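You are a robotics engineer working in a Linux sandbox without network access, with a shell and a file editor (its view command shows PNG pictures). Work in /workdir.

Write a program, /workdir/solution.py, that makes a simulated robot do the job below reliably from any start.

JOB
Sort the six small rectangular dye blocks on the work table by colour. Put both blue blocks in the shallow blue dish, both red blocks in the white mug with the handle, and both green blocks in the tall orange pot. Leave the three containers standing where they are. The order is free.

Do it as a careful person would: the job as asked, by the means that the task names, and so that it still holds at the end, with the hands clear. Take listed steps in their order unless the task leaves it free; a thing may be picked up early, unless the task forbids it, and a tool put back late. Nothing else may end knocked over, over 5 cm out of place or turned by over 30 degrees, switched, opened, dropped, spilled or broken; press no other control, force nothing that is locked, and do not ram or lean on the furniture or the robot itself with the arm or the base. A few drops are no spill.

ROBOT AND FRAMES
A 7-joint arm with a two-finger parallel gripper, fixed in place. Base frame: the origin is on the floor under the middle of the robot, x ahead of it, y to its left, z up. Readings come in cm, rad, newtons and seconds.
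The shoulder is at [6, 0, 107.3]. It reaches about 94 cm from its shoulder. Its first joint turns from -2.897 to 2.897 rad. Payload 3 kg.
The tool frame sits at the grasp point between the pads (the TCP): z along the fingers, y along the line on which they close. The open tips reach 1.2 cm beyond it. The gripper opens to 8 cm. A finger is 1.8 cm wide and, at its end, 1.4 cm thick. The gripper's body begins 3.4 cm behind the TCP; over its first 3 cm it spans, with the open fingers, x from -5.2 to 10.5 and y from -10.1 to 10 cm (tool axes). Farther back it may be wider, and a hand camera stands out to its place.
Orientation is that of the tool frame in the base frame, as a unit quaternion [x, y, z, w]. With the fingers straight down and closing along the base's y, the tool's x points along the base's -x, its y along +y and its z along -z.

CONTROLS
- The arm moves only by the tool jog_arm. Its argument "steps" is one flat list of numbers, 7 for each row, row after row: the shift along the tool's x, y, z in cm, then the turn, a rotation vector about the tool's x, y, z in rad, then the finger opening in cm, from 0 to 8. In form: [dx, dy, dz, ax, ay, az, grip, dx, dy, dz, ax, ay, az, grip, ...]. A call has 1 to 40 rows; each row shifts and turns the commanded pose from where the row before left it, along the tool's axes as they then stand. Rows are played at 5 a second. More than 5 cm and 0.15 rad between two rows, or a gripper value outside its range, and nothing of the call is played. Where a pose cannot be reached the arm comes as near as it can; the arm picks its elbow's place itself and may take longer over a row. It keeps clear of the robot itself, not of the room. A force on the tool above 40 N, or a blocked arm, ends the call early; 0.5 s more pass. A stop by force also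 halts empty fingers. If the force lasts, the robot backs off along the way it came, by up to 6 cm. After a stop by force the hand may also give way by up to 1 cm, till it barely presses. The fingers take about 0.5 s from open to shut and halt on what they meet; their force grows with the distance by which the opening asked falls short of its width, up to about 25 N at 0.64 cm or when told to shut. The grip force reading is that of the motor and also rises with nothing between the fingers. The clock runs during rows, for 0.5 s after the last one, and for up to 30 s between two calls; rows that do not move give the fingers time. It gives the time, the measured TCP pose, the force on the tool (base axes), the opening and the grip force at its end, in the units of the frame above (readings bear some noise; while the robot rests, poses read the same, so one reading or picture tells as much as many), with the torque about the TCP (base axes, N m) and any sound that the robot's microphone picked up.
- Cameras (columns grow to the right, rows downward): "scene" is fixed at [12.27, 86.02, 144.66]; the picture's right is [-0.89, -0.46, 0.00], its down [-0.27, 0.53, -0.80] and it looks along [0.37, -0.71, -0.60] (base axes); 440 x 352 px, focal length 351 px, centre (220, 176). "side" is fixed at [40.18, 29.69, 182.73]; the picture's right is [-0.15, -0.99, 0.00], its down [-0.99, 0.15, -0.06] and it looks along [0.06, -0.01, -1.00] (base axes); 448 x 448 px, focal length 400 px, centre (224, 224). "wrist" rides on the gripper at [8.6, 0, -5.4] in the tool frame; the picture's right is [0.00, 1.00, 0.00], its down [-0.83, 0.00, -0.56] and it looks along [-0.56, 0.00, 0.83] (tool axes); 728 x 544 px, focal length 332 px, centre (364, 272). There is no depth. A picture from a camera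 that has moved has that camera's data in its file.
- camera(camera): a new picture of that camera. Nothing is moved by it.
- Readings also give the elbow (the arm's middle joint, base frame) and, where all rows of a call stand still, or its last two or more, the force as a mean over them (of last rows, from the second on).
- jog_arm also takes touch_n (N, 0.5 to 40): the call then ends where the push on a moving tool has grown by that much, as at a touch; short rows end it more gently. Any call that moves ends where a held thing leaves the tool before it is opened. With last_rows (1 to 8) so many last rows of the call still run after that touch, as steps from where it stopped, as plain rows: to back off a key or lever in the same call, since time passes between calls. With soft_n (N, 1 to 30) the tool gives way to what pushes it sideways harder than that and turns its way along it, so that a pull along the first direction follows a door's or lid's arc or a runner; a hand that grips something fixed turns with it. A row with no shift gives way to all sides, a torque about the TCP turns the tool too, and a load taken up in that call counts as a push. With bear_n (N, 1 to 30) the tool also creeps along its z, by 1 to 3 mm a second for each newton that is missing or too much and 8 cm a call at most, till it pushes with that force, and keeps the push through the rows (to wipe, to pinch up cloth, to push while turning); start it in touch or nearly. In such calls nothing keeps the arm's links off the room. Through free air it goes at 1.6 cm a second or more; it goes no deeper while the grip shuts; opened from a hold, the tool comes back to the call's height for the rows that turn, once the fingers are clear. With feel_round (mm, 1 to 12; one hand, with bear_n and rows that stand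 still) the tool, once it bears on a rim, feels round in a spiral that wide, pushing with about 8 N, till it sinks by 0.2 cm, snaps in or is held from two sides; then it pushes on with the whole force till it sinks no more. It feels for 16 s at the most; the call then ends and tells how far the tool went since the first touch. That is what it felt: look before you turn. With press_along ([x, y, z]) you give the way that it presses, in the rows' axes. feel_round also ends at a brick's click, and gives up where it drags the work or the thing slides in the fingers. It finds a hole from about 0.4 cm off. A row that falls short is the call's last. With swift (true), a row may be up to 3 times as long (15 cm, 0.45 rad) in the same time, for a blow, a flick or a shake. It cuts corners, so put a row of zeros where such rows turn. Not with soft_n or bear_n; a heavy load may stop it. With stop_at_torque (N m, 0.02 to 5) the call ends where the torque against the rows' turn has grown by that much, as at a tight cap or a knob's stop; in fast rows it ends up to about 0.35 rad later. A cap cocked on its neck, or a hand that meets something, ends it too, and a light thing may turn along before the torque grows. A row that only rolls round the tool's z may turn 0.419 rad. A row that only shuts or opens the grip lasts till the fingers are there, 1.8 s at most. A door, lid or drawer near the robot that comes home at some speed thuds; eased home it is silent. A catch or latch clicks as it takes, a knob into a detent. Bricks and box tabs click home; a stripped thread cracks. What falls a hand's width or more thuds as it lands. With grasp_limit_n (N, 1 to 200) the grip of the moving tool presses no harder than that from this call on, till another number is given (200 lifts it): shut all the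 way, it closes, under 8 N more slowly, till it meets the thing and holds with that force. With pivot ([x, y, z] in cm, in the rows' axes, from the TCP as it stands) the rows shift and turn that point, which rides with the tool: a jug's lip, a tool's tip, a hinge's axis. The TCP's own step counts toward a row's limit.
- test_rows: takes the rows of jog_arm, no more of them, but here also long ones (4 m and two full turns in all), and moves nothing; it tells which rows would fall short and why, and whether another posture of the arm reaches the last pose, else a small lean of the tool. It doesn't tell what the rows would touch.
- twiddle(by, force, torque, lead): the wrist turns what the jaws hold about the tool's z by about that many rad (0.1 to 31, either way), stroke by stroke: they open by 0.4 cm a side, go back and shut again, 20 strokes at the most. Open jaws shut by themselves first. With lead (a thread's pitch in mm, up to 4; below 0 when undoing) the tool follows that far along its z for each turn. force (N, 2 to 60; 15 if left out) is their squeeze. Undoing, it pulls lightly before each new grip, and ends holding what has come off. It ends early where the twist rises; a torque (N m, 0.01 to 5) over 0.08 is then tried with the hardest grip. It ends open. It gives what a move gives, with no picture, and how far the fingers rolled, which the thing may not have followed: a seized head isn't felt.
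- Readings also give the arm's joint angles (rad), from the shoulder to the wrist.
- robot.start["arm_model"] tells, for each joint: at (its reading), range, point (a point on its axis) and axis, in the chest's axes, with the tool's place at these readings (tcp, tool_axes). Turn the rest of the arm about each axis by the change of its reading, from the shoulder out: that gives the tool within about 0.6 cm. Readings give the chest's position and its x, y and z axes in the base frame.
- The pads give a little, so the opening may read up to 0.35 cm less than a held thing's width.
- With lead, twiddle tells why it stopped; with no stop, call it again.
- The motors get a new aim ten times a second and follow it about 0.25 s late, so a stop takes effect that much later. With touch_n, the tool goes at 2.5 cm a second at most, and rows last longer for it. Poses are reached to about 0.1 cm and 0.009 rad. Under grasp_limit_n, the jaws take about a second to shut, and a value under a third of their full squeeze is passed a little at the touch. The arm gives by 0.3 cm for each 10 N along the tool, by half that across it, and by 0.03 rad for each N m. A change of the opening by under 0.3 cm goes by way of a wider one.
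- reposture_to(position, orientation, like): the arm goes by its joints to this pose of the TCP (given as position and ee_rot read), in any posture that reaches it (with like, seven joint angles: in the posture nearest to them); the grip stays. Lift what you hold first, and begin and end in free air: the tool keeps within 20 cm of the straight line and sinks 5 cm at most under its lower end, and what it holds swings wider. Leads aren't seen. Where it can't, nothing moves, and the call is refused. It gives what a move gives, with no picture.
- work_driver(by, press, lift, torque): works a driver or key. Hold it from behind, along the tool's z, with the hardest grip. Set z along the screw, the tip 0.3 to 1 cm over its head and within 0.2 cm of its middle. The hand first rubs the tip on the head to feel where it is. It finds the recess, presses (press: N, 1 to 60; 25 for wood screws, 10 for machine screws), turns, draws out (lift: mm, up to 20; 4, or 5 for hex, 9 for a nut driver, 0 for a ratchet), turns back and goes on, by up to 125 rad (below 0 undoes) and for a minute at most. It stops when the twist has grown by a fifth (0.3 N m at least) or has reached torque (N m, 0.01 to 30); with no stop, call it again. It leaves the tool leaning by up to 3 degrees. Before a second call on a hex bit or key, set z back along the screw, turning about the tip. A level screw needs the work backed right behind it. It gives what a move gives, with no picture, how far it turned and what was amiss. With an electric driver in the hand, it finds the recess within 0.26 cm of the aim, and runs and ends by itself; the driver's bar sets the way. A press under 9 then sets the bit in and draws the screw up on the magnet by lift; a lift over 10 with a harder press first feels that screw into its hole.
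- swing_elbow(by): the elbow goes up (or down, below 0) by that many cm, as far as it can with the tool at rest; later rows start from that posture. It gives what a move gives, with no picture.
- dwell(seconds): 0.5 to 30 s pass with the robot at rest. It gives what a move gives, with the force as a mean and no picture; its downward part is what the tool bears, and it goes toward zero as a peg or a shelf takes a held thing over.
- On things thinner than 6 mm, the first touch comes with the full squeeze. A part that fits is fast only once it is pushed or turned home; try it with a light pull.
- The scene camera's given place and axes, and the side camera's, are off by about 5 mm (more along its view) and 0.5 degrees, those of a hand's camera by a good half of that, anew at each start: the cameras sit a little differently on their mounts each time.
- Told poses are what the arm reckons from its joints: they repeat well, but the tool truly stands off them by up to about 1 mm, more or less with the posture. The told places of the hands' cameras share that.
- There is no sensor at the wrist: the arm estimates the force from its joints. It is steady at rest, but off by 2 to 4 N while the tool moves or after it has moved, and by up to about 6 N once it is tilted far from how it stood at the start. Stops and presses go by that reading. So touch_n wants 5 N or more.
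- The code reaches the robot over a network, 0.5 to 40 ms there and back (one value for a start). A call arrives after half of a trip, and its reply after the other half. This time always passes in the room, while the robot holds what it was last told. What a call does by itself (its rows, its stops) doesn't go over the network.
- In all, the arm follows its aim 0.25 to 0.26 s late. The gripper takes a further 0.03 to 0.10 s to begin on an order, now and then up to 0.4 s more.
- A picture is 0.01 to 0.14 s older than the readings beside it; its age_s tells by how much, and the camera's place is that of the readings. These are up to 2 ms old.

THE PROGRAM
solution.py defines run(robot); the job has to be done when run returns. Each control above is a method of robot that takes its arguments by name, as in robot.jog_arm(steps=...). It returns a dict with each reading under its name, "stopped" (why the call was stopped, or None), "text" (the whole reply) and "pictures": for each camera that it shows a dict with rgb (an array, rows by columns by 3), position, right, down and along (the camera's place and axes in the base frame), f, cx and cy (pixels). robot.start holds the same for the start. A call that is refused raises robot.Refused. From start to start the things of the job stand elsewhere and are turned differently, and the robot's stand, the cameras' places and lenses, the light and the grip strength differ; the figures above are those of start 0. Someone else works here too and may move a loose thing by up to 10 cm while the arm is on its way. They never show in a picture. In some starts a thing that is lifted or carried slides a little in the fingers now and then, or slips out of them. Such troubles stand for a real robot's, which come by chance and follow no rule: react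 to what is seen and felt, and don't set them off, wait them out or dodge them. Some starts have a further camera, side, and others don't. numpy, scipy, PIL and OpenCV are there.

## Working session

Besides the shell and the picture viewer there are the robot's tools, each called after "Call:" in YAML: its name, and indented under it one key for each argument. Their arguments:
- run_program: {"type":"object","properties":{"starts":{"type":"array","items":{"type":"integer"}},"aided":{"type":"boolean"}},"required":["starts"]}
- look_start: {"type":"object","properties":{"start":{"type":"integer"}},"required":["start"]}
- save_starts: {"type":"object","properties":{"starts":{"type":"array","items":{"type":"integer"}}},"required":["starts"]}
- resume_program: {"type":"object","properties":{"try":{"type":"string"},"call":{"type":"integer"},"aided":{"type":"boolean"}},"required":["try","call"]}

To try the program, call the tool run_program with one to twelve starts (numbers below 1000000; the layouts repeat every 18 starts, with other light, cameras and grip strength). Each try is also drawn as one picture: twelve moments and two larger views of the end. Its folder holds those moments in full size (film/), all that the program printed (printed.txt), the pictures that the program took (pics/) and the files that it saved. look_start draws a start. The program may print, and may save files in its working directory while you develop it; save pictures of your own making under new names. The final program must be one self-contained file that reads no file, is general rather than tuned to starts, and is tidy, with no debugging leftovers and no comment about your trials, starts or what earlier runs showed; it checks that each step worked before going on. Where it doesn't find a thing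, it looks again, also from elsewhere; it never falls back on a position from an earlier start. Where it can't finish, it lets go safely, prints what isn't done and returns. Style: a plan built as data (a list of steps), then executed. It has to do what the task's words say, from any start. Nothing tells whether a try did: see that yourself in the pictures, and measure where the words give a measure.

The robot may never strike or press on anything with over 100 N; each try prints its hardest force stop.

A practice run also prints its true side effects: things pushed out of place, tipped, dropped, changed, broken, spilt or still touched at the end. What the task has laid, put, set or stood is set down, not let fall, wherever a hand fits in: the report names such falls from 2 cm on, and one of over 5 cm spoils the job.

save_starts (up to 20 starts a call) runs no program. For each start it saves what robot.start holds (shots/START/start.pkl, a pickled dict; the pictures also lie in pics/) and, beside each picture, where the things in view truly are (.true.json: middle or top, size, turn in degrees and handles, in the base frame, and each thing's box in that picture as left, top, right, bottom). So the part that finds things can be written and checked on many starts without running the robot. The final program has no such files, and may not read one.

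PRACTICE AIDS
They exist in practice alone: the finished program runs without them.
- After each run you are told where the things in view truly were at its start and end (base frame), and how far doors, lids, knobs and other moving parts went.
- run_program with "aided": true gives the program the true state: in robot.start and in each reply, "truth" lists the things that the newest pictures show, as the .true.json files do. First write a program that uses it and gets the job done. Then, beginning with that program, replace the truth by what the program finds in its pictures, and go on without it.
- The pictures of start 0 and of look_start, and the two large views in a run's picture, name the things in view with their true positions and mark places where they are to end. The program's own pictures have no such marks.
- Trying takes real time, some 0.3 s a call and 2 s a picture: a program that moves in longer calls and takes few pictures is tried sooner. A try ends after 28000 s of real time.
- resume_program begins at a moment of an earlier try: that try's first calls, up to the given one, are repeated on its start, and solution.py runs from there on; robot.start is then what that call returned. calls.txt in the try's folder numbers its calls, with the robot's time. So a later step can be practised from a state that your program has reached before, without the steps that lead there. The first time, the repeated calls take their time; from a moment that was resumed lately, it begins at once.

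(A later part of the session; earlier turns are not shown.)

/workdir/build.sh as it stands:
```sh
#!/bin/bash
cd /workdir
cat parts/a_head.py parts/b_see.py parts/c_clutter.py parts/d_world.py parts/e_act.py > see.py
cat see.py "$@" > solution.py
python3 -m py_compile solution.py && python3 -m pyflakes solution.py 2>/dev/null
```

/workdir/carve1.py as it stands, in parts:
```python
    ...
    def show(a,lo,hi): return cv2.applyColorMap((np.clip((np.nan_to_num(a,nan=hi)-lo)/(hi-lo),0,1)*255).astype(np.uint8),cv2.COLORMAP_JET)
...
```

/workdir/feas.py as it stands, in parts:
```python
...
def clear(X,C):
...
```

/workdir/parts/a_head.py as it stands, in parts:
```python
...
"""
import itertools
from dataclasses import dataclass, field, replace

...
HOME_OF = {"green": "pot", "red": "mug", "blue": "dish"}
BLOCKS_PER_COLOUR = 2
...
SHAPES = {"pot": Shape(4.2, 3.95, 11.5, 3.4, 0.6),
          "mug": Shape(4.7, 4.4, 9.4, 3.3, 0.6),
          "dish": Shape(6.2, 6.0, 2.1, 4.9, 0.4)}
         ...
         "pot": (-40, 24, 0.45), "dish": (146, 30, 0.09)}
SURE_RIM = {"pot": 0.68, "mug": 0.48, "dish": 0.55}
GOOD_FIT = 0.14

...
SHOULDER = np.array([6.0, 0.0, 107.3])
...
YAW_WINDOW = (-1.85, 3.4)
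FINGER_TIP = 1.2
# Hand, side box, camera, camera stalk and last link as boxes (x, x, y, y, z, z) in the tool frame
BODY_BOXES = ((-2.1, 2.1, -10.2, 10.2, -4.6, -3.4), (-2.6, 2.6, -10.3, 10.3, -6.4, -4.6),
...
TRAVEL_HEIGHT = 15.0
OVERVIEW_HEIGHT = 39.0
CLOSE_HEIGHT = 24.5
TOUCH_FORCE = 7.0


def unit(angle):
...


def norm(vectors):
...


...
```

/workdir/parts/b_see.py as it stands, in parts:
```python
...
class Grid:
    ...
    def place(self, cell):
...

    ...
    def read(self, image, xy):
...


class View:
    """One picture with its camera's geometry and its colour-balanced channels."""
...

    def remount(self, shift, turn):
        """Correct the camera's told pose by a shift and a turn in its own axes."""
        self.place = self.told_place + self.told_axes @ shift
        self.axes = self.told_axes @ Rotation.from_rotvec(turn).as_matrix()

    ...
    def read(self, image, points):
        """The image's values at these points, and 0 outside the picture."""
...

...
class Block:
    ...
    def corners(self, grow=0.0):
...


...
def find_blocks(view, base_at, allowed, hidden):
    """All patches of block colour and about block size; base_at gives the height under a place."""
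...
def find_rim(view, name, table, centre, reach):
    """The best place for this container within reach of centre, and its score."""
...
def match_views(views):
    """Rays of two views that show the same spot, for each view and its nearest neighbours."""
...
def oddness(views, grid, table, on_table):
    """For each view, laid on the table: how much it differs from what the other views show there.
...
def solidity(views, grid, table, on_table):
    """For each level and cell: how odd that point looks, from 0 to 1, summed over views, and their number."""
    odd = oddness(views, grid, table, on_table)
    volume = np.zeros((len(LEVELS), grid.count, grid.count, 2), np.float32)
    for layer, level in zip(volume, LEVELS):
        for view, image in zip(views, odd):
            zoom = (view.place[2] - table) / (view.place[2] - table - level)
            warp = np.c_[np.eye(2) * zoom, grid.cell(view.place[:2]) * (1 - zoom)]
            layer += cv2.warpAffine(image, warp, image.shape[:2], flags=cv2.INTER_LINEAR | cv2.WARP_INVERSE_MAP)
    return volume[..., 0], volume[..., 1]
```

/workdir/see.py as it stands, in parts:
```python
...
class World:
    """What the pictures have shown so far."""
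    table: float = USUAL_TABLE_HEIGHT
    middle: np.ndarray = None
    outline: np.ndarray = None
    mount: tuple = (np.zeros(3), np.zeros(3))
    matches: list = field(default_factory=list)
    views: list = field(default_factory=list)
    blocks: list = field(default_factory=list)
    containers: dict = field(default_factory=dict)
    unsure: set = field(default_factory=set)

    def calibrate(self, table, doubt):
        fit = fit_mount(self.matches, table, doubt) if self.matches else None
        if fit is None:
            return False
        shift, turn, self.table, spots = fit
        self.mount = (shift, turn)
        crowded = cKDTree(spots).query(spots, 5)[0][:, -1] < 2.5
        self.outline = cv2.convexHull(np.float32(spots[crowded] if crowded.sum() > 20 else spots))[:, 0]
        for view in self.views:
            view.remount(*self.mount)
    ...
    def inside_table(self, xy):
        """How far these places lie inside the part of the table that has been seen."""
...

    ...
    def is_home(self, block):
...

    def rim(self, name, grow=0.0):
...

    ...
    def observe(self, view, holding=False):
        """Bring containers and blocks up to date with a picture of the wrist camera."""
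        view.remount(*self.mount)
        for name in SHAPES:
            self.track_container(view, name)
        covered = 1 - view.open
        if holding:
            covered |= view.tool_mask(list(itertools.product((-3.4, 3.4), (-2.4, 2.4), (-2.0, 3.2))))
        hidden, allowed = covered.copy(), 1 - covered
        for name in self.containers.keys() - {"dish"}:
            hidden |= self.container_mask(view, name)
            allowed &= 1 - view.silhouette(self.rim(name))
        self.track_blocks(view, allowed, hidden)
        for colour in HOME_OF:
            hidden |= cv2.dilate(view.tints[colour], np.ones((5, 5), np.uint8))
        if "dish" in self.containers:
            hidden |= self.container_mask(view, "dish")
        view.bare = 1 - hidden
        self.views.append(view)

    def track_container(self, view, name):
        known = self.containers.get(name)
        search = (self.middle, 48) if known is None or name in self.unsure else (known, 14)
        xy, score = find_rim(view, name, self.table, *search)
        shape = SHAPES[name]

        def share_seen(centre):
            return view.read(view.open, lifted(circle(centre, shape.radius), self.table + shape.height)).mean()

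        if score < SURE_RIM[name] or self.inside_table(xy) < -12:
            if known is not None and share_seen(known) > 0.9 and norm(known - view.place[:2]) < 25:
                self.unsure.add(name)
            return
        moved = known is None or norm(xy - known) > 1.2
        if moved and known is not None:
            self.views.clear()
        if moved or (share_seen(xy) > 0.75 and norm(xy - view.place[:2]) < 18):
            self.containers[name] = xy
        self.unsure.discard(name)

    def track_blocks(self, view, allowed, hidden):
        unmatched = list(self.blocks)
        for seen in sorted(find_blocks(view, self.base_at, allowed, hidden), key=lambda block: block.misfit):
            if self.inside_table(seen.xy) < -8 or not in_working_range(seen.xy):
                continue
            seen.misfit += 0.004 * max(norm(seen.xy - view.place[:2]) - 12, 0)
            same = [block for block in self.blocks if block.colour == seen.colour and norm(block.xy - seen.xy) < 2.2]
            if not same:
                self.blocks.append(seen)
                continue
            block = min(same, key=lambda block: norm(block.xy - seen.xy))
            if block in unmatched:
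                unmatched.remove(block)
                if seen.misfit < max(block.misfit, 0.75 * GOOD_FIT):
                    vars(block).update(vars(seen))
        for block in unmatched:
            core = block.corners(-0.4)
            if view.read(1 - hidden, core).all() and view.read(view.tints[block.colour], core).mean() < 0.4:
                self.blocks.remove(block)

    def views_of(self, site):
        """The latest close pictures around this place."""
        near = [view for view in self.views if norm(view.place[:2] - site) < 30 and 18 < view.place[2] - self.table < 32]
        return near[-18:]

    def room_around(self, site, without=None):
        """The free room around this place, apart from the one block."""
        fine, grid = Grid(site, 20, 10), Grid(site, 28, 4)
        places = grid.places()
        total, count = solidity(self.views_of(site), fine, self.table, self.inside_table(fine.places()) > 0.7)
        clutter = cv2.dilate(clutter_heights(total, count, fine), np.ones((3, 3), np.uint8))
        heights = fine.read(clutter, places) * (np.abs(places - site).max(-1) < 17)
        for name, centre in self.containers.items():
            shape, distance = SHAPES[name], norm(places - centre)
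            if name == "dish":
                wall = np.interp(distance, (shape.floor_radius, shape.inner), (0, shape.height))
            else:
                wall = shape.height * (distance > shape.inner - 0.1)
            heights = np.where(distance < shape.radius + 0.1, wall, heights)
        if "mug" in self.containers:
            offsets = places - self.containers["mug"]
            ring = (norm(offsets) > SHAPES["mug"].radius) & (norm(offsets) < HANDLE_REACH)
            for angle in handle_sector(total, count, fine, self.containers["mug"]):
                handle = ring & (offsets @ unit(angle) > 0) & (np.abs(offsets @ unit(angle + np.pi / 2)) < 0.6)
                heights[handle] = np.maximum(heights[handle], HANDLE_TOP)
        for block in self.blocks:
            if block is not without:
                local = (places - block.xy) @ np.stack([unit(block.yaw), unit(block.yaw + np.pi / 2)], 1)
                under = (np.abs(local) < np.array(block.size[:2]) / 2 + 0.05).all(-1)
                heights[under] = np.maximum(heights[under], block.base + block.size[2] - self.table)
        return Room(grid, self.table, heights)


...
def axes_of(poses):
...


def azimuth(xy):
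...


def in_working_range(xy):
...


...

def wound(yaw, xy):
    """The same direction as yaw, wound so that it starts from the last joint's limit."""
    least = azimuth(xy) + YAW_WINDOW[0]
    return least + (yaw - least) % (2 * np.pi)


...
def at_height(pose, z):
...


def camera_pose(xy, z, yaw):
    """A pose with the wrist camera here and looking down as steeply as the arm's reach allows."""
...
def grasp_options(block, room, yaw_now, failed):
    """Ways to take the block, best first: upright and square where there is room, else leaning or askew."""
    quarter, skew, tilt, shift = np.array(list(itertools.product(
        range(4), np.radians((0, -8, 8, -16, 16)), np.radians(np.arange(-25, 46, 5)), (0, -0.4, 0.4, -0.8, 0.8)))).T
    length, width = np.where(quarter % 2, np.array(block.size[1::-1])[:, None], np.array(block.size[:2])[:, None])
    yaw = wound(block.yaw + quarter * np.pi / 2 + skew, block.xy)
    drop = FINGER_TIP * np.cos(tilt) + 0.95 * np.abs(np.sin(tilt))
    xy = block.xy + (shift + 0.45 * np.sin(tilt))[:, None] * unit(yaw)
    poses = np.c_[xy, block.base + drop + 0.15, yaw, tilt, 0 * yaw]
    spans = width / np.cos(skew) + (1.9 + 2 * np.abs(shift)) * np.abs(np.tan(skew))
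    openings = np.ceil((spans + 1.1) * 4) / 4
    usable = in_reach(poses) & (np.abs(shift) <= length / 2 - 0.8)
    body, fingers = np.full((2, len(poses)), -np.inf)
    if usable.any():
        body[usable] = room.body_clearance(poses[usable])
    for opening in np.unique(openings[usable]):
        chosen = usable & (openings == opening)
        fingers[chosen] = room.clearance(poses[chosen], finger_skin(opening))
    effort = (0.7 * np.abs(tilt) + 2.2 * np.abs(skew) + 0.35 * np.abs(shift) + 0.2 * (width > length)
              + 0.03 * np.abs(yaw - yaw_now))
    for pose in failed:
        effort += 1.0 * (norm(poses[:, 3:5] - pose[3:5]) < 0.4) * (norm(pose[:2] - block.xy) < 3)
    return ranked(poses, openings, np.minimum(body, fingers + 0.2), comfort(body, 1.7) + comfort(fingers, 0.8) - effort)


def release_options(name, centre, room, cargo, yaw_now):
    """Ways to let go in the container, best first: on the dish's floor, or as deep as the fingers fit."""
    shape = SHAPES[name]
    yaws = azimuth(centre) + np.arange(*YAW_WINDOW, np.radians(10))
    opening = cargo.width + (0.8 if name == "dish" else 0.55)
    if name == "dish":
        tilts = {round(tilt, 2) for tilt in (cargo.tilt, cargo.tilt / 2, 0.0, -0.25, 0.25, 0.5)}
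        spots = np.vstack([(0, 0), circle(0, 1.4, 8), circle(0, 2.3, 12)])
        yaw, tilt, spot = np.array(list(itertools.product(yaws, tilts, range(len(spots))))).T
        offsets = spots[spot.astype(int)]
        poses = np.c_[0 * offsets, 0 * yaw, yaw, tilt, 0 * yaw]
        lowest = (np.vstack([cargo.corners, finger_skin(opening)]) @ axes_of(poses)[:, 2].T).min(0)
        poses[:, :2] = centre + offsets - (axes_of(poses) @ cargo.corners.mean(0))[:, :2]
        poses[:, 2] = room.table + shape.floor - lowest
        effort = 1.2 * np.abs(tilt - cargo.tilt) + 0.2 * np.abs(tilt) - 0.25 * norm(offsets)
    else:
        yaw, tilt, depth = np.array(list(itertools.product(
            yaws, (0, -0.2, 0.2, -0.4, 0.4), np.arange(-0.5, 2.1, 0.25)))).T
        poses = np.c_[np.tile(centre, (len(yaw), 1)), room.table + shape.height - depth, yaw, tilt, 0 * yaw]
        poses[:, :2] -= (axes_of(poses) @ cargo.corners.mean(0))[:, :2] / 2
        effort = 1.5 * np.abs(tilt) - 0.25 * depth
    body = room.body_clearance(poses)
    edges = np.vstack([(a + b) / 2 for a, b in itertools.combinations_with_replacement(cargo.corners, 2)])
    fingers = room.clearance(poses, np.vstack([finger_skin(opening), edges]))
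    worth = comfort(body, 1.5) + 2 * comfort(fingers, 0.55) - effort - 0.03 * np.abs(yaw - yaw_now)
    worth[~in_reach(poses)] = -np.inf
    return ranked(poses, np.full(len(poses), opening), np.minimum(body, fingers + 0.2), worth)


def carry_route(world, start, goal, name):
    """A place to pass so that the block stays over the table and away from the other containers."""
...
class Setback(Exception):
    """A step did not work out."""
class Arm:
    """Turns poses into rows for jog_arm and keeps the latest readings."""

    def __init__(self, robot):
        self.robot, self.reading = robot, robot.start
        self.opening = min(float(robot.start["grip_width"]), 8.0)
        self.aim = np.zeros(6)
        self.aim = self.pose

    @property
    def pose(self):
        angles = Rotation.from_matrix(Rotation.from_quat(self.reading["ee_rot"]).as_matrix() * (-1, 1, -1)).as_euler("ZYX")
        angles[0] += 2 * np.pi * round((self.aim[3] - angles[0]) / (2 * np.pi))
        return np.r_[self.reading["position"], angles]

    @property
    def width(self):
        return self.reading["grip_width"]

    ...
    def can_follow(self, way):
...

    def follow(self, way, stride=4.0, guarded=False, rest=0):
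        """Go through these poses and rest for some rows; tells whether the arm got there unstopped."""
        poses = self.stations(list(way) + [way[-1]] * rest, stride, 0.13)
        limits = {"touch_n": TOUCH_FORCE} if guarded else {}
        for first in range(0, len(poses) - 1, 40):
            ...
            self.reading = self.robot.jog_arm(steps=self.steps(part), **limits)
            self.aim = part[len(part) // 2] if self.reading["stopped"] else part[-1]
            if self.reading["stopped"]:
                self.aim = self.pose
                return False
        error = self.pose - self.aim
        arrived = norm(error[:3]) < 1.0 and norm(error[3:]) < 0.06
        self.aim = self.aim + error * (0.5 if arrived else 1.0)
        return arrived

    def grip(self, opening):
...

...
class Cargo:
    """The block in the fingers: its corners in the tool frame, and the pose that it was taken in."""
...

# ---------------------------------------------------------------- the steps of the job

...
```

```bash
cd /workdir && python3 - <<'EOF'
h=open('parts/a_head.py').read()
h=h.replace('SURE_RIM = {"pot": 0.68, "mug": 0.48, "dish": 0.55}\nGOOD_FIT = 0.14','# Scores of a rim (higher is better) and misfits of a block\'s outline (lower is better)\nSURE_RIM, LIKELY_RIM, FAINT_RIM = 0.76, 0.62, 0.4\nGOOD_FIT, FAIR_FIT = 0.14, 0.3')
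h=h.replace('import itertools\n','import copy\nimport itertools\n')
h=h.replace('TOUCH_FORCE = 7.0\n','LAST_LOOK = 4.0\n\nTOUCH_FORCE = 7.0\nEMPTY_WIDTH = 0.7\nSETBACKS_PER_COLOUR = 7\n')
open('parts/a_head.py','w').write(h)

s=open('parts/b_see.py').read()
s=s.replace('''    def remount(self''','''    def without_colour(self):
        plain = copy.copy(self)
        plain.chroma = plain.tints = plain.pale = plain.smooth = None
        return plain

    def remount(self''')
s=s.replace('''    odd = oddness(views, grid, table, on_table)
''','''    odd = oddness(views, grid, table, on_table) if views else []
''')
open('parts/b_see.py','w').write(s)

d=open('parts/d_world.py').read()
d=d.replace('''    unsure: set = field(default_factory=set)
''','''    unsure: set = field(default_factory=set)
    in_sight: set = field(default_factory=set)
    studied: list = field(default_factory=list)
''')
d=d.replace('''        self.views.append(view)
''','''        if abs(view.place[2] - self.table - CLOSE_HEIGHT) < 6:
            self.views = self.views[-70:] + [view.without_colour()]
''')
a=d.index('    def track_container');b=d.index('    def track_blocks')
d=d[:a]+'''    def track_container(self, view, name):
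        shape, known = SHAPES[name], self.containers.get(name)
        search = (self.middle, 48) if known is None or name in self.unsure else (known, 14)
        xy, score = find_rim(view, name, self.table, *search)
        if self.inside_table(xy) < -12:
            score = 0
        stays = known is not None and norm(xy - known) < 0.8
        self.in_sight.discard(name)
        if score > (FAINT_RIM if stays else SURE_RIM):
            self.in_sight.add(name)
            self.unsure.discard(name)
            if name == "mug" and known is not None and not stays:
                self.views, self.studied = [], []
            if not stays or (score > SURE_RIM and norm(xy - view.place[:2]) < 18):
                self.containers[name] = xy
        elif known is not None:
            plain = view.read(view.open, self.rim(name)).mean() > 0.85 and norm(known - view.place[:2]) < 25
            if plain or score > LIKELY_RIM:
                self.unsure.add(name)

'''+d[b:]
d=d.replace("        shape, known = SHAPES[name], self.containers.get(name)\n","        known = self.containers.get(name)\n")
a=d.index('    def views_of');b=d.index('    def room_around')
d=d[:a]+'''    def loose_blocks(self, colour, misfit=np.inf):
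        return [block for block in self.blocks
                if block.colour == colour and block.misfit < misfit and not self.is_home(block)]

    def layout_near(self, site):
        """The things that bear on a move at this place, each with numbers that change when it is moved."""
        layout = {name: np.r_[xy, 9 * (name in self.unsure)]
                  for name, xy in self.containers.items() if norm(xy - site) < 24}
        layout.update({block: np.r_[block.xy, 1.1 * unit(2 * block.yaw)]
                       for block in self.blocks if norm(block.xy - site) < 7 and block.misfit < FAIR_FIT})
        return layout

    def changed_near(self, site, before):
        now = self.layout_near(site)
        return now.keys() != before.keys() or any(norm(now[thing] - before[thing]) > 0.55 for thing in now)

    def views_of(self, site):
        near = sorted(self.views, key=lambda view: norm(view.place[:2] - site))[:18]
        return [view for view in near if norm(view.place[:2] - site) < 30]

'''+d[b:]
d=d.replace('''            shape, distance = SHAPES[name], norm(places - centre)
''','''            shape, distance = SHAPES[name], norm(places - centre)
            heights[distance < shape.radius + 0.9] = 0
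''')
d=d.replace("np.radians((0, -8, 8, -16, 16))","np.radians((0, -8, 8, -16, 16, -25, 25))")
open('parts/d_world.py','w').write(d)

e=open('parts/e_act.py').read()
e=e.replace('''            self.aim = part[len(part) // 2] if self.reading["stopped"] else part[-1]
            if self.reading["stopped"]:
                self.aim = self.pose
                return False
''','''            if self.reading["stopped"]:
                self.aim = part[len(part) // 2]
                self.aim = self.pose
                return False
            self.aim = part[-1]
''')
e=e.replace('''        self.aim = np.zeros(6)
        self.aim = self.pose

    @property
    def pose(self):
        angles = Rotation.from_matrix(Rotation.from_quat(self.reading["ee_rot"]).as_matrix() * (-1, 1, -1)).as_euler("ZYX")
        angles[0] += 2 * np.pi * round((self.aim[3] - angles[0]) / (2 * np.pi))
        return np.r_[self.reading["position"], angles]
''','''        self.aim = self.pose

    @property
    def pose(self):
        position = np.array(self.reading["position"], float)
        axes = Rotation.from_quat(self.reading["ee_rot"]).as_matrix()
        yaw, tilt, roll = Rotation.from_matrix(axes * (-1, 1, -1)).as_euler("ZYX")
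        return np.r_[position, wound(yaw, position, spare=0.5), tilt, roll]
''').replace('''                self.aim = part[len(part) // 2]
''','')
e=e[:e.index('# ---------------------------------------------------------------- the steps of the job')]
open('parts/e_act.py','w').write(e.rstrip()+'\n')
d=open('parts/d_world.py').read()
d=d.replace('''def wound(yaw, xy):
    """The same direction as yaw, wound so that it starts from the last joint's limit."""
    least = azimuth(xy) + YAW_WINDOW[0]
''','''def wound(yaw, xy, spare=0.0):
    """The same direction as yaw, wound so that it starts from the last joint's limit."""
    least = azimuth(xy) + YAW_WINDOW[0] - spare
''')
open('parts/d_world.py','w').write(d)
EOF
cat > parts/f_steps.py <<'EOF'


# ---------------------------------------------------------------- the steps of the job

class Sorter:
    def __init__(self, robot):
        self.robot, self.arm, self.world = robot, Arm(robot), World()
        self.cargo = None
        self.lost_at = None
        self.felt_table = False
        self.work_area = []
        self.failed_grasps = []
        self.placed = dict.fromkeys(HOME_OF, 0)

    # Moving

    @property
    def travel_z(self):
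        return self.world.table + TRAVEL_HEIGHT

    def way_to(self, goal, via=None):
        """Straight up out of the things, then over them to the goal, round the shoulder and not past it."""
        start = at_height(self.arm.aim, max(self.arm.aim[2], self.travel_z))
        middle = (start + goal) / 2
        if via is not None:
            share = norm(via - start[:2]) / (norm(via - start[:2]) + norm(via - goal[:2]) + 1e-6)
            middle = np.r_[via, start[2], start[3:] + share * (goal[3:] - start[3:])]
        elif norm(middle[:2] - SHOULDER[:2]) < 36:
            middle[:2] = SHOULDER[:2] + 36 * unit((azimuth(start) + azimuth(goal)) / 2)
        return [start, middle, goal]

    def move(self, way, **manner):
        arrived = self.arm.follow(way, 2.5 if self.cargo else 4.0, **manner)
        if self.cargo and not arrived:
            self.arm.grip(0)
        if self.cargo and self.arm.width < EMPTY_WIDTH:
            colour, self.cargo, self.lost_at = self.cargo.colour, None, self.arm.aim[:2]
            raise Setback(f"the {colour} block slipped out of the fingers")
        return arrived

    def rise(self):
        self.move([at_height(self.arm.aim, max(self.arm.aim[2], self.travel_z))])

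    def reachable(self, options, hover_z):
        """The best of the options that has room and that the arm can reach."""
        refused = []
        for option in options:
            if option.clearance < 0.15 or any(norm(option.pose[3:5] - angles) < 0.1 for angles in refused):
                continue
            if self.arm.can_follow(self.way_to(at_height(option.pose, hover_z)) + [option.pose]):
                return option
            refused.append(option.pose[3:5])
            if len(refused) > 25:
                break
        raise Setback("the hand has no room there")

    def approach(self, pose, hover_z, via=None, over=None):
        """Go over the pose and nearly down to it, looking at each halt; tells whether all still stands as planned."""
        planned = self.world.layout_near(pose[:2])
        if not self.move(self.way_to(at_height(pose, hover_z), via), rest=3):
            raise Setback("the arm did not get over its goal")
        self.look()
        if self.world.changed_near(pose[:2], planned) or (over and over not in self.world.in_sight):
            return False
        if not self.move([at_height(pose, pose[2] + LAST_LOOK)], guarded=True, rest=2):
            raise Setback("the hand met something on its way down")
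        self.look()
        return not self.world.changed_near(pose[:2], planned)

    # Looking

    def look(self):
        view = self.arm.picture()
        self.world.observe(view, holding=self.cargo is not None)
        return view

    def go_to_view(self, xy, height, yaw):
        pose = camera_pose(xy, self.world.table + height, yaw)
        self.move(self.way_to(at_height(pose, max(pose[2], self.travel_z))), rest=3)

    def look_from(self, xy, height, yaw):
        self.go_to_view(xy, height, yaw)
        return self.look()

    def pictures_from(self, stands):
        views = []
        for stand in stands:
            self.go_to_view(*stand)
            views.append(self.arm.picture())
        return views

    def stand_over(self, site):
        """A camera place over the site, drawn back from a tall neighbour that might hide it."""
        xy = site - 2 * unit(azimuth(site))
        for name in self.world.containers.keys() - {"dish"}:
            away = site - self.world.containers[name]
            if 3 < norm(away) < 11:
                xy = site + 3 * away / norm(away)
        return xy, CLOSE_HEIGHT + 3, self.arm.aim[3]

    @staticmethod
    def stands_around(site):
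        return [(site + 11 * unit(azimuth(site) + side), CLOSE_HEIGHT, azimuth(site) + yaw)
                for side, yaw in ((1.9, -0.9), (2.8, -0.3), (-2.8, 0.3), (-1.9, 0.9), (-0.7, 1.4))]

    def stands_above(self, turns, outward=0.0):
        heading = azimuth(self.world.middle)
        radius = np.clip(norm(self.world.middle - SHOULDER[:2]), 48, 62) + outward
        return [(SHOULDER[:2] + radius * unit(heading + turn), OVERVIEW_HEIGHT, heading + turn / 3)
                for turn in turns if abs(heading + turn) < 1.7]

    def stands_along(self):
        """Camera places along the row of things, out on its near side and back on its far side."""
        world = self.world
        self.work_area += list(world.containers.values()) + [
            block.xy for block in world.blocks if block.misfit < FAIR_FIT and norm(block.xy - world.middle) < 45]
        places = np.array(self.work_area or [world.middle])
        middle, outward = places.mean(0), azimuth(places.mean(0))
        if len(places) >= 5:
            across = np.linalg.svd(places - middle)[2][1]
            outward = np.arctan2(*(across * np.sign(across @ unit(outward)))[::-1])
        along, out = unit(outward + np.pi / 2), unit(outward)
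        s, t = (places - middle) @ along, (places - middle) @ out
        spots = np.linspace(s.min() - 3, s.max() + 3, max(3, int((s.max() - s.min() + 6) / 13) + 2))
        near = [(middle + (spot - 3) * along + (t.min() + 1) * out, CLOSE_HEIGHT, outward + 1.1) for spot in spots]
        far = [(middle + (spot + 3) * along + (t.max() - 1) * out, CLOSE_HEIGHT, outward - 1.3) for spot in spots]
        return near + far[::-1]

    def digest(self, views, doubt):
        """Calibrate the camera and the table with these views too, then take in what they show."""
        self.world.matches += match_views(views)
        if not self.world.calibrate(self.world.table, 0.05 if self.felt_table else doubt):
            return False
        for view in views:
            self.world.observe(view, holding=self.cargo is not None)
        return True

    def search(self, what, site, found):
        """Look again, first near the site and then from everywhere, until found() holds."""
        if found():
            return
        near = [] if site is None else [self.stand_over(site), (site, OVERVIEW_HEIGHT, azimuth(site)),
                                        *self.stands_around(site)]
        wide = self.stands_above((0.8, 0.4, 0, -0.4, -0.8), 12) + self.stands_above((-1.1, -0.5, 0, 0.5, 1.1), -6)
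        for stand in near + self.stands_along() + wide:
            self.look_from(*stand)
            if found():
                return
        raise Setback(f"{what} was not found")

    def locate(self, name):
        world = self.world
        self.search(f"the {name}", world.containers.get(name),
                    lambda: name in world.containers and name not in world.unsure)
        return world.containers[name]

    def study(self, site):
        """Make sure of the containers, and of what else stands near the site; tells whether that was known before."""
        known = not self.world.unsure
        for name in list(self.world.unsure):
            self.locate(name)
        if all(norm(site - other) > 6 for other in self.world.studied):
            self.world.studied.append(site)
            self.digest(self.pictures_from(self.stands_around(site)), 3.0)
            known = False
        return known

    # Steps

    def overview(self):
        """Find the work in the start's pictures, then measure the table and find the things from above."""
        world = self.world
        hints = []
        for camera, picture in self.robot.start["pictures"].items():
            view = View(picture, self.robot.start["grip_width"] if camera == "wrist" else None)
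            found = find_blocks(view, world.base_at, view.open, 1 - view.open)
            hints += [block.xy for block in found if block.misfit < FAIR_FIT and in_working_range(block.xy)]
        world.middle = SHOULDER[:2] + 58 * unit(0.0)
        if hints:
            near = norm(np.array(hints)[:, None] - hints) < 35
            world.middle = np.array(hints)[near[np.argmax(near.sum(1))]].mean(0)
        for turns, outward in (((0.42, 0.14, -0.14, -0.42), 0), ((-0.7, -0.35, 0, 0.35, 0.7), 9), ((1.2, 0.9, -0.9, -1.2), 0)):
            measured = self.digest(self.pictures_from(self.stands_above(turns, outward)), 15.0)
            if measured and len(world.containers) == len(SHAPES) and len(world.blocks) >= 4:
                break
        if world.outline is None:
            raise Setback("the table was not found")

    def survey(self):
        """Pass close over all things, to calibrate the camera and to see what stands near them."""
        if not self.digest(self.pictures_from(self.stands_along()), 3.0):
            raise Setback("the close pictures do not agree")

    def prepare(self, colour):
        """Make sure of the colour's container; at the dish the hand goes low, so look round it too."""
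        centre = self.locate(HOME_OF[colour])
        if HOME_OF[colour] == "dish":
            self.study(centre)

    def next_block(self, colour, site):
        self.search(f"a loose {colour} block", site, lambda: self.world.loose_blocks(colour))

        def trouble(block):
            failures = sum(norm(pose[:2] - block.xy) < 3 for pose in self.failed_grasps)
            return 100 * (block.misfit > FAIR_FIT) + 30 * failures + norm(block.xy - site)

        return min(self.world.loose_blocks(colour), key=trouble)

    def fetch(self, colour):
        """Take a loose block of this colour and lift it."""
        world = self.world
        site = self.arm.aim[:2] if self.lost_at is None else self.lost_at
        for _ in range(8):
            block = self.next_block(colour, site)
            site = block.xy
            self.study(site)
            self.look_from(*self.stand_over(site))
            if block not in world.blocks or norm(block.xy - site) > 1.5 or not self.study(site):
                continue
            if block.misfit > FAIR_FIT:
                world.blocks.remove(block)
                continue
            options = grasp_options(block, world.room_around(site, block), self.arm.aim[3], self.failed_grasps)
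            option = self.reachable(options, self.travel_z + 3)
            self.arm.opening = option.opening
            if self.approach(option.pose, self.travel_z + 3):
                self.failed_grasps.append(option.pose)
                self.grasp(block, option.pose)
                self.failed_grasps.pop()
                self.lost_at = None
                return self.rise()
        raise Setback(f"no {colour} block kept still to be taken")

    def grasp(self, block, pose):
        feel = not self.felt_table and abs(pose[4]) < 0.1 and block.base == self.world.table
        if not self.move([at_height(pose, pose[2] - 0.7 * feel)], guarded=True):
            rest = self.arm.aim[2] + TIP_GAP - pose[2]
            if abs(rest) > 0.8:
                raise Setback("the hand met something before it reached the block")
            if feel:
                self.felt_table = self.world.calibrate(self.world.table + rest, 0.05)
            pose, block.base = at_height(pose, pose[2] + rest), block.base + rest
            self.move([pose])
        self.arm.grip(0)
        cargo = Cargo.of(block, self.arm.aim, self.arm.width)
        if abs(self.arm.width - np.ptp(cargo.corners[:, 1])) > 0.7:
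            self.arm.grip(max(self.arm.width, np.ptp(cargo.corners[:, 1])) + 1.0)
            raise Setback(f"the fingers did not close squarely on the {block.colour} block")
        self.world.blocks.remove(block)
        self.cargo = cargo

    def deliver(self, colour):
        """Carry the held block to its container and let it go there."""
        world, name = self.world, HOME_OF[colour]
        for _ in range(5):
            self.prepare(colour)
            centre = world.containers[name]
            hover_z = max(world.table + SHAPES[name].height + 8, self.travel_z)
            option = self.reachable(release_options(name, centre, world.room_around(centre), self.cargo, self.arm.aim[3]),
                                    hover_z)
            via = carry_route(world, self.arm.aim[:2], option.pose[:2], name)
            if self.approach(option.pose, hover_z, via, over=name):
                self.release(option)
                self.placed[colour] += 1
                return
            if name not in world.in_sight:
                world.unsure.add(name)
        raise Setback(f"the {name} did not keep still")

    def release(self, option):
        if not self.move([option.pose], guarded=True) and self.arm.aim[2] > option.pose[2] + 1.5:
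            raise Setback("the hand met something before the block was in its place")
        self.arm.grip(max(option.opening, self.arm.width + 0.5))
        self.cargo = None
        self.move([self.arm.aim], rest=2)
        self.rise()

    def confirm(self, colour):
        """Look into the colour's container."""
        name = HOME_OF[colour]
        view = self.look_from(self.locate(name), SHAPES[name].height + 17, self.arm.aim[3])

    def inspect(self):
        """Look over the whole work once more: no block may be left out."""
        for stand in self.stands_along():
            self.look_from(*stand)
        if any(self.world.loose_blocks(colour, GOOD_FIT) for colour in HOME_OF):
            raise Setback("a block is still lying outside its container")

    def retire(self):
        """Set down a block that is still held, and lift the hand clear."""
        if self.cargo:
            back = self.cargo.taken_at
            self.arm.follow(self.way_to(at_height(back, self.travel_z)), 2.5)
            self.arm.follow([back], guarded=True)
            self.arm.grip(self.cargo.width + 1.0)
            self.cargo = None
        self.arm.follow([at_height(self.arm.aim, max(self.arm.aim[2], self.travel_z + 12))])

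    def still_to_place(self, colour):
        world = self.world
        seen_home = sum(block.colour == colour and block.misfit < FAIR_FIT and world.is_home(block) for block in world.blocks)
        missing = BLOCKS_PER_COLOUR - max(self.placed[colour], seen_home)
        return max(missing, min(len(world.loose_blocks(colour, GOOD_FIT)), BLOCKS_PER_COLOUR))


# ---------------------------------------------------------------- the plan

@dataclass(frozen=True)
class Step:
    action: str
    colour: str = None


def make_plan(sorter, setbacks):
    """The steps that remain, with the colours that gave least trouble first."""
    plan = [] if sorter.work_area else [Step("overview"), Step("survey")]
    held = sorter.cargo.colour if sorter.cargo else None
    if held:
        plan += [Step("deliver", held), Step("confirm", held)]
    for colour in sorted(HOME_OF, key=lambda colour: (colour != held, setbacks[colour] // 3)):
        if setbacks[colour] < SETBACKS_PER_COLOUR:
            round_trip = [Step(action, colour) for action in ("prepare", "fetch", "deliver", "confirm")]
            plan += round_trip * (sorter.still_to_place(colour) - (colour == held))
    return plan + [Step("inspect")]


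def run(robot):
    sorter, setbacks = Sorter(robot), Counter()
    plan = make_plan(sorter, setbacks)
    try:
        while plan and setbacks[None] < 4:
            step = plan.pop(0)
            try:
                getattr(sorter, step.action)(*filter(None, [step.colour]))
            except (Setback, robot.Refused) as trouble:
                print(f"Setback in {step.action}: {trouble}")
                setbacks[step.colour] += 1
                if sorter.cargo and setbacks[step.colour] >= SETBACKS_PER_COLOUR:
                    sorter.retire()
                plan = make_plan(sorter, setbacks)
    finally:
        sorter.retire()
    left = {colour: sorter.still_to_place(colour) for colour in HOME_OF}
    for colour in filter(left.get, left):
        print(f"Not done: {left[colour]} {colour} block(s) not known to be in the {HOME_OF[colour]}")
    if not any(left.values()):
        print("All six blocks are sorted")
EOF
python3 - <<'EOF'
h=open('/workdir/parts/a_head.py').read()
h=h.replace('from dataclasses','from collections import Counter\nfrom dataclasses').replace('FINGER_TIP = 1.2\n','FINGER_TIP = 1.25\nTIP_GAP = 0.15\n')
open('/workdir/parts/a_head.py','w').write(h)
d=open('/workdir/parts/d_world.py').read()
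d=d.replace('block.base + drop + 0.15','block.base + drop + TIP_GAP').replace("room.table + shape.floor - lowest","room.table + shape.floor - lowest + 0.05")
open('/workdir/parts/d_world.py','w').write(d)
e=open('/workdir/parts/e_act.py').read()
e=e.replace('''    @property
    def tilt(self):''','''    @classmethod
    def of(cls, block, pose, width):
        """The block as it stands once the fingers have squared and centred it."""
        length, breadth, height = block.size
        size = (breadth, length, height) if abs(np.sin(pose[3] - block.yaw)) > 0.7 else block.size
        xy = pose[:2] + unit(pose[3]) * ((block.xy - pose[:2]) @ unit(pose[3]))
        held = replace(block, xy=xy, yaw=pose[3], size=size)
        return cls(block.colour, (held.corners() - pose[:3]) @ axes_of(pose), width, pose)

    @property
    def tilt(self):''')
open('/workdir/parts/e_act.py','w').write(e)
EOF
cat > parts/z_debug.py <<'EOF'


_run = run


def run(robot):
    import time, json, traceback, pickle
    log = open('log.txt', 'w')
    def P(*a):
        print(*[np.round(x, 2).tolist() if isinstance(x, (np.ndarray, float, np.floating)) else x for x in a], file=log, flush=True)
    S = {}
    pics = []
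    def wrap(cls, name, after):
        f = getattr(cls, name)
        def g(self, *a, **k):
            S.setdefault(cls.__name__, self)
            r = f(self, *a, **k)
            after(self, r, *a, **k)
            return r
        setattr(cls, name, g)
    wrap(Sorter, 'reachable', lambda s, r, *a: P('  option', r.pose, 'open', r.opening, 'clear', r.clearance))
    wrap(Sorter, 'approach', lambda s, r, *a, **k: r or P('  approach: changed', s.world.unsure, s.world.in_sight))
    wrap(Sorter, 'grasp', lambda s, r, b, p: P('  grasp', b.colour, b.xy, np.degrees(b.yaw), 'misfit', b.misfit, 'w', s.arm.width, 'z', s.arm.aim[2], 'table', s.world.table))
    wrap(Sorter, 'release', lambda s, r, o: P('  released'))
    wrap(Arm, 'follow', lambda s, r, *a, **k: r or P('  follow failed', s.reading['stopped'], s.pose, 'goal', a[0][-1], 'w', s.width, np.array(s.reading['contact_force'])))
    wrap(Arm, 'picture', lambda s, r: pics.append((s.width, S['Sorter'].cargo and S['Sorter'].cargo.colour, S.get('step'))))
    wrap(Sorter, 'digest', lambda *a: 0)
    wrap(Sorter, 'move', lambda *a, **k: 0)
    for n in ('overview', 'survey', 'prepare', 'fetch', 'deliver', 'confirm', 'inspect'):
        def mk(n, f):
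            def g(s, *a):
                S['Sorter'] = s; S['step'] = n
                t = time.process_time()
                try:
                    return f(s, *a)
                except Setback as e:
                    P('SETBACK', e); raise
                finally:
                    w = s.world
                    if n != 'prepare':
                        P(n, *a, 't', s.arm.reading['time_s'], 'cpu', time.process_time() - t, 'pics', len(pics), *[x for k, v in w.containers.items() for x in (k, v)], w.unsure or '',
                          *([x for b in w.blocks for x in (b.colour[0], np.r_[b.xy, b.misfit])] if n in ('survey', 'inspect') else []))
            return g
        setattr(Sorter, n, mk(n, getattr(Sorter, n)))
    try:
        _run(robot)
    except Exception:
        print(traceback.format_exc()[-700:])
    s = S['Sorter']
    json.dump(dict(pics=pics, mount=np.array(s.world.mount).tolist(), table=s.world.table), open('meta.json', 'w'))
EOF
sed -i 's#parts/e_act.py > see.py#parts/e_act.py parts/f_steps.py > see.py#' build.sh; ./build.sh parts/z_debug.py; python3 -c "import pyflakes" ; wc -l see.py
```

```text
1257 see.pyTraceback (most recent call last):
  File "<string>", line 1, in <module>
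    import pyflakes
ModuleNotFoundError: No module named 'pyflakes'
```

Call:
run_program:
  starts: [0]
  aided: true

```text
start 0: the program ran to its end; ended at 398 s after 252 calls; force stops 0; side effects: none; picture: runs/009_start0/film.png
truly, at the start (base frame, cm): dye block middle [36.9, 44.6, 76.6], turned 27.0 degrees; white mug middle [50.0, 49.6, 80.7], turned -31.0 degrees; dye block middle [64.3, 24.1, 76.6], turned -142.0 degrees; dye block middle [45.7, 34.9, 76.6], turned -118.0 degrees; wax cube dish middle [70.0, 34.7, 77.1], turned -45.0 degrees; dye block middle [74.7, 23.6, 76.6], turned 131.0 degrees; dye block middle [59.4, 40.2, 76.6], turned -6.0 degrees; tool pot middle [80.2, 10.5, 81.8], turned 104.0 degrees; dye block middle [34.7, 49.9, 76.6], turned -45.0 degrees
truly, at the end (base frame, cm): dye block middle [49.0, 50.1, 78.4], turned 13.0 degrees; white mug middle [50.0, 49.6, 80.7], turned -31.0 degrees; dye block middle [48.9, 50.2, 77.2], turned -167.0 degrees; dye block middle [70.1, 36.9, 77.0], turned -98.0 degrees; wax cube dish middle [70.0, 34.7, 77.1], turned -45.0 degrees; dye block middle [71.2, 32.6, 77.0], turned 122.0 degrees; dye block middle [80.3, 10.4, 77.2], turned 12.0 degrees; tool pot middle [80.2, 10.5, 81.8], turned 104.0 degrees; dye block middle [80.2, 10.6, 78.4], turned -38.0 degrees; scouring sponge middle [111.7, 9.9, 77.6]; stain remover spray trigger middle [118.7, 0.7, 94.0], turned to -0.0 degrees (shut 0.0, open 20.0); paper towel middle [90.7, 42.2, 76.0], its own corners [[76.0, 43.8, 76.0], [89.2, 27.4, 76.0], [105.5, 40.6, 76.0], [92.3, 57.0, 76.0]], 100% lying open
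truly, parts that move: stain remover spray trigger turns from 0 (shut) to 20 (open) degrees: -0 at the start, -0 to -0 on the way, -0 at the end
All six blocks are sorted
```

```bash
cd /workdir && cat runs/009_start0/log.txt | cut -c1-260
```

```text
overview t 12.7 cpu 1.8 pics 4 mug [49.53, 50.57] dish [70.38, 34.77] pot [80.73, 10.57] 
survey t 48.3 cpu 5.54 pics 18 mug [49.13, 50.12] dish [70.08, 34.67] pot [80.28, 10.42]  g [34.73, 49.87, 0.04] b [45.81, 34.87, 0.04] r [36.93, 44.56, 0.04] g [59.43, 40.18, 0.04] r [64.34, 24.17, 0.07] b [74.71, 23.71, 0.05]
  option [59.46, 40.16, 77.27, 3.04, -0.09, 0.0] open 3.75 clear 2.0
  follow failed stopped in row 2: the force on the tool changed by as much as was asked; the commanded pose now lies on the row's line, as far along as the tool got [59.47, 40.21, 77.31, 3.04, -0.09, 0.0] goal [59.46, 40.16, 76.57, 3.04, -0.09, 0.0] w 3.74 [-0
  grasp green [59.35, 40.25] 174.0 misfit 0.05 w 2.45 z 77.46 table 75.96
fetch green t 87.6 cpu 4.71 pics 26 mug [49.08, 50.37] dish [70.03, 34.72] pot [80.28, 10.42] 
  option [80.31, 10.43, 86.46, 3.35, 0.0, 0.0] open 3.0 clear 0.76
  released
deliver green t 101.8 cpu 1.48 pics 28 mug [49.08, 50.37] dish [70.03, 34.72] pot [80.18, 10.47] 
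confirm green t 106.3 cpu 0.16 pics 29 mug [49.08, 50.37] dish [70.03, 34.72] pot [80.23, 10.57] 
  option [34.73, 49.88, 77.34, 2.38, 0.0, 0.0] open 3.75 clear 2.12
  grasp green [34.71, 49.88] 136.5 misfit 0.04 w 2.45 z 77.34 table 75.94
fetch green t 139.2 cpu 4.2 pics 37 mug [48.93, 50.27] dish [70.03, 34.72] pot [80.23, 10.57] 
  option [80.25, 10.56, 86.44, 2.48, 0.0, 0.0] open 3.0 clear 0.76
  released
deliver green t 154.8 cpu 1.51 pics 39 mug [48.93, 50.27] dish [70.03, 34.72] pot [80.18, 10.57] 
confirm green t 158.1 cpu 0.15 pics 40 mug [48.93, 50.27] dish [70.03, 34.72] pot [80.28, 10.57] 
  option [64.36, 24.18, 77.33, 0.68, 0.0, 0.0] open 3.75 clear 3.51
  grasp red [64.36, 24.17] 37.5 misfit 0.06 w 2.45 z 77.34 table 75.93
fetch red t 193.0 cpu 4.22 pics 48 mug [48.93, 50.27] dish [70.03, 34.72] pot [80.28, 10.57] 
  option [48.94, 50.27, 83.83, 0.24, 0.0, 0.0] open 3.0 clear 0.76
  released
deliver red t 206.7 cpu 1.95 pics 50 mug [49.28, 50.27] dish [70.03, 34.72] pot [80.28, 10.57] 
confirm red t 208.8 cpu 0.17 pics 51 mug [49.08, 50.12] dish [70.03, 34.72] pot [80.28, 10.57] 
  option [36.94, 44.58, 77.33, 0.45, 0.0, 0.0] open 3.75 clear 3.35
  grasp red [36.94, 44.56] 25.5 misfit 0.05 w 2.45 z 77.33 table 75.93
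fetch red t 226.0 cpu 2.32 pics 54 mug [49.08, 50.12] dish [70.03, 34.72] pot [80.28, 10.57] 
  option [49.08, 50.12, 83.83, 0.23, 0.0, 0.0] open 3.0 clear 0.76
  released
deliver red t 238.9 cpu 2.24 pics 56 mug [49.23, 50.27] dish [70.03, 34.72] pot [80.28, 10.57] 
confirm red t 241.0 cpu 0.16 pics 57 mug [49.08, 50.12] dish [70.03, 34.72] pot [80.28, 10.57] 
  option [74.69, 23.72, 77.31, -0.86, 0.0, -0.0] open 3.75 clear 4.0
  grasp blue [74.71, 23.66] 130.5 misfit 0.05 w 2.45 z 77.28 table 75.91
fetch blue t 294.7 cpu 4.82 pics 70 mug [49.08, 50.12] dish [70.08, 34.67] pot [80.28, 10.52] 
  option [71.2, 32.72, 77.74, -1.0, -0.0, -0.0] open 3.25 clear 0.95
  released
deliver blue t 309.4 cpu 2.45 pics 72 mug [49.08, 50.12] dish [69.98, 34.67] pot [80.28, 10.52] 
confirm blue t 311.5 cpu 0.15 pics 73 mug [49.08, 50.12] dish [70.03, 34.67] pot [80.28, 10.52] 
  option [45.76, 34.92, 77.3, 1.1, 0.0, 0.0] open 3.75 clear 5.59
  grasp blue [45.79, 34.9] 63.0 misfit 0.04 w 2.45 z 77.32 table 75.9
fetch blue t 344.3 cpu 4.31 pics 81 mug [49.18, 50.42] dish [70.03, 34.72] pot [80.28, 10.52] 
  option [70.03, 37.04, 77.78, 1.44, -0.0, 0.0] open 3.25 clear 0.76
  released
deliver blue t 359.7 cpu 2.08 pics 83 mug [49.18, 50.42] dish [70.03, 34.77] pot [80.28, 10.52] 
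confirm blue t 361.4 cpu 0.14 pics 84 mug [49.18, 50.42] dish [70.08, 34.72] pot [80.28, 10.52] 
inspect t 397.0 cpu 1.95 pics 98 mug [49.03, 50.07] dish [70.08, 34.67] pot [80.28, 10.42]  b [71.22, 32.68, 0.07] b [70.15, 36.95, 0.08]
```

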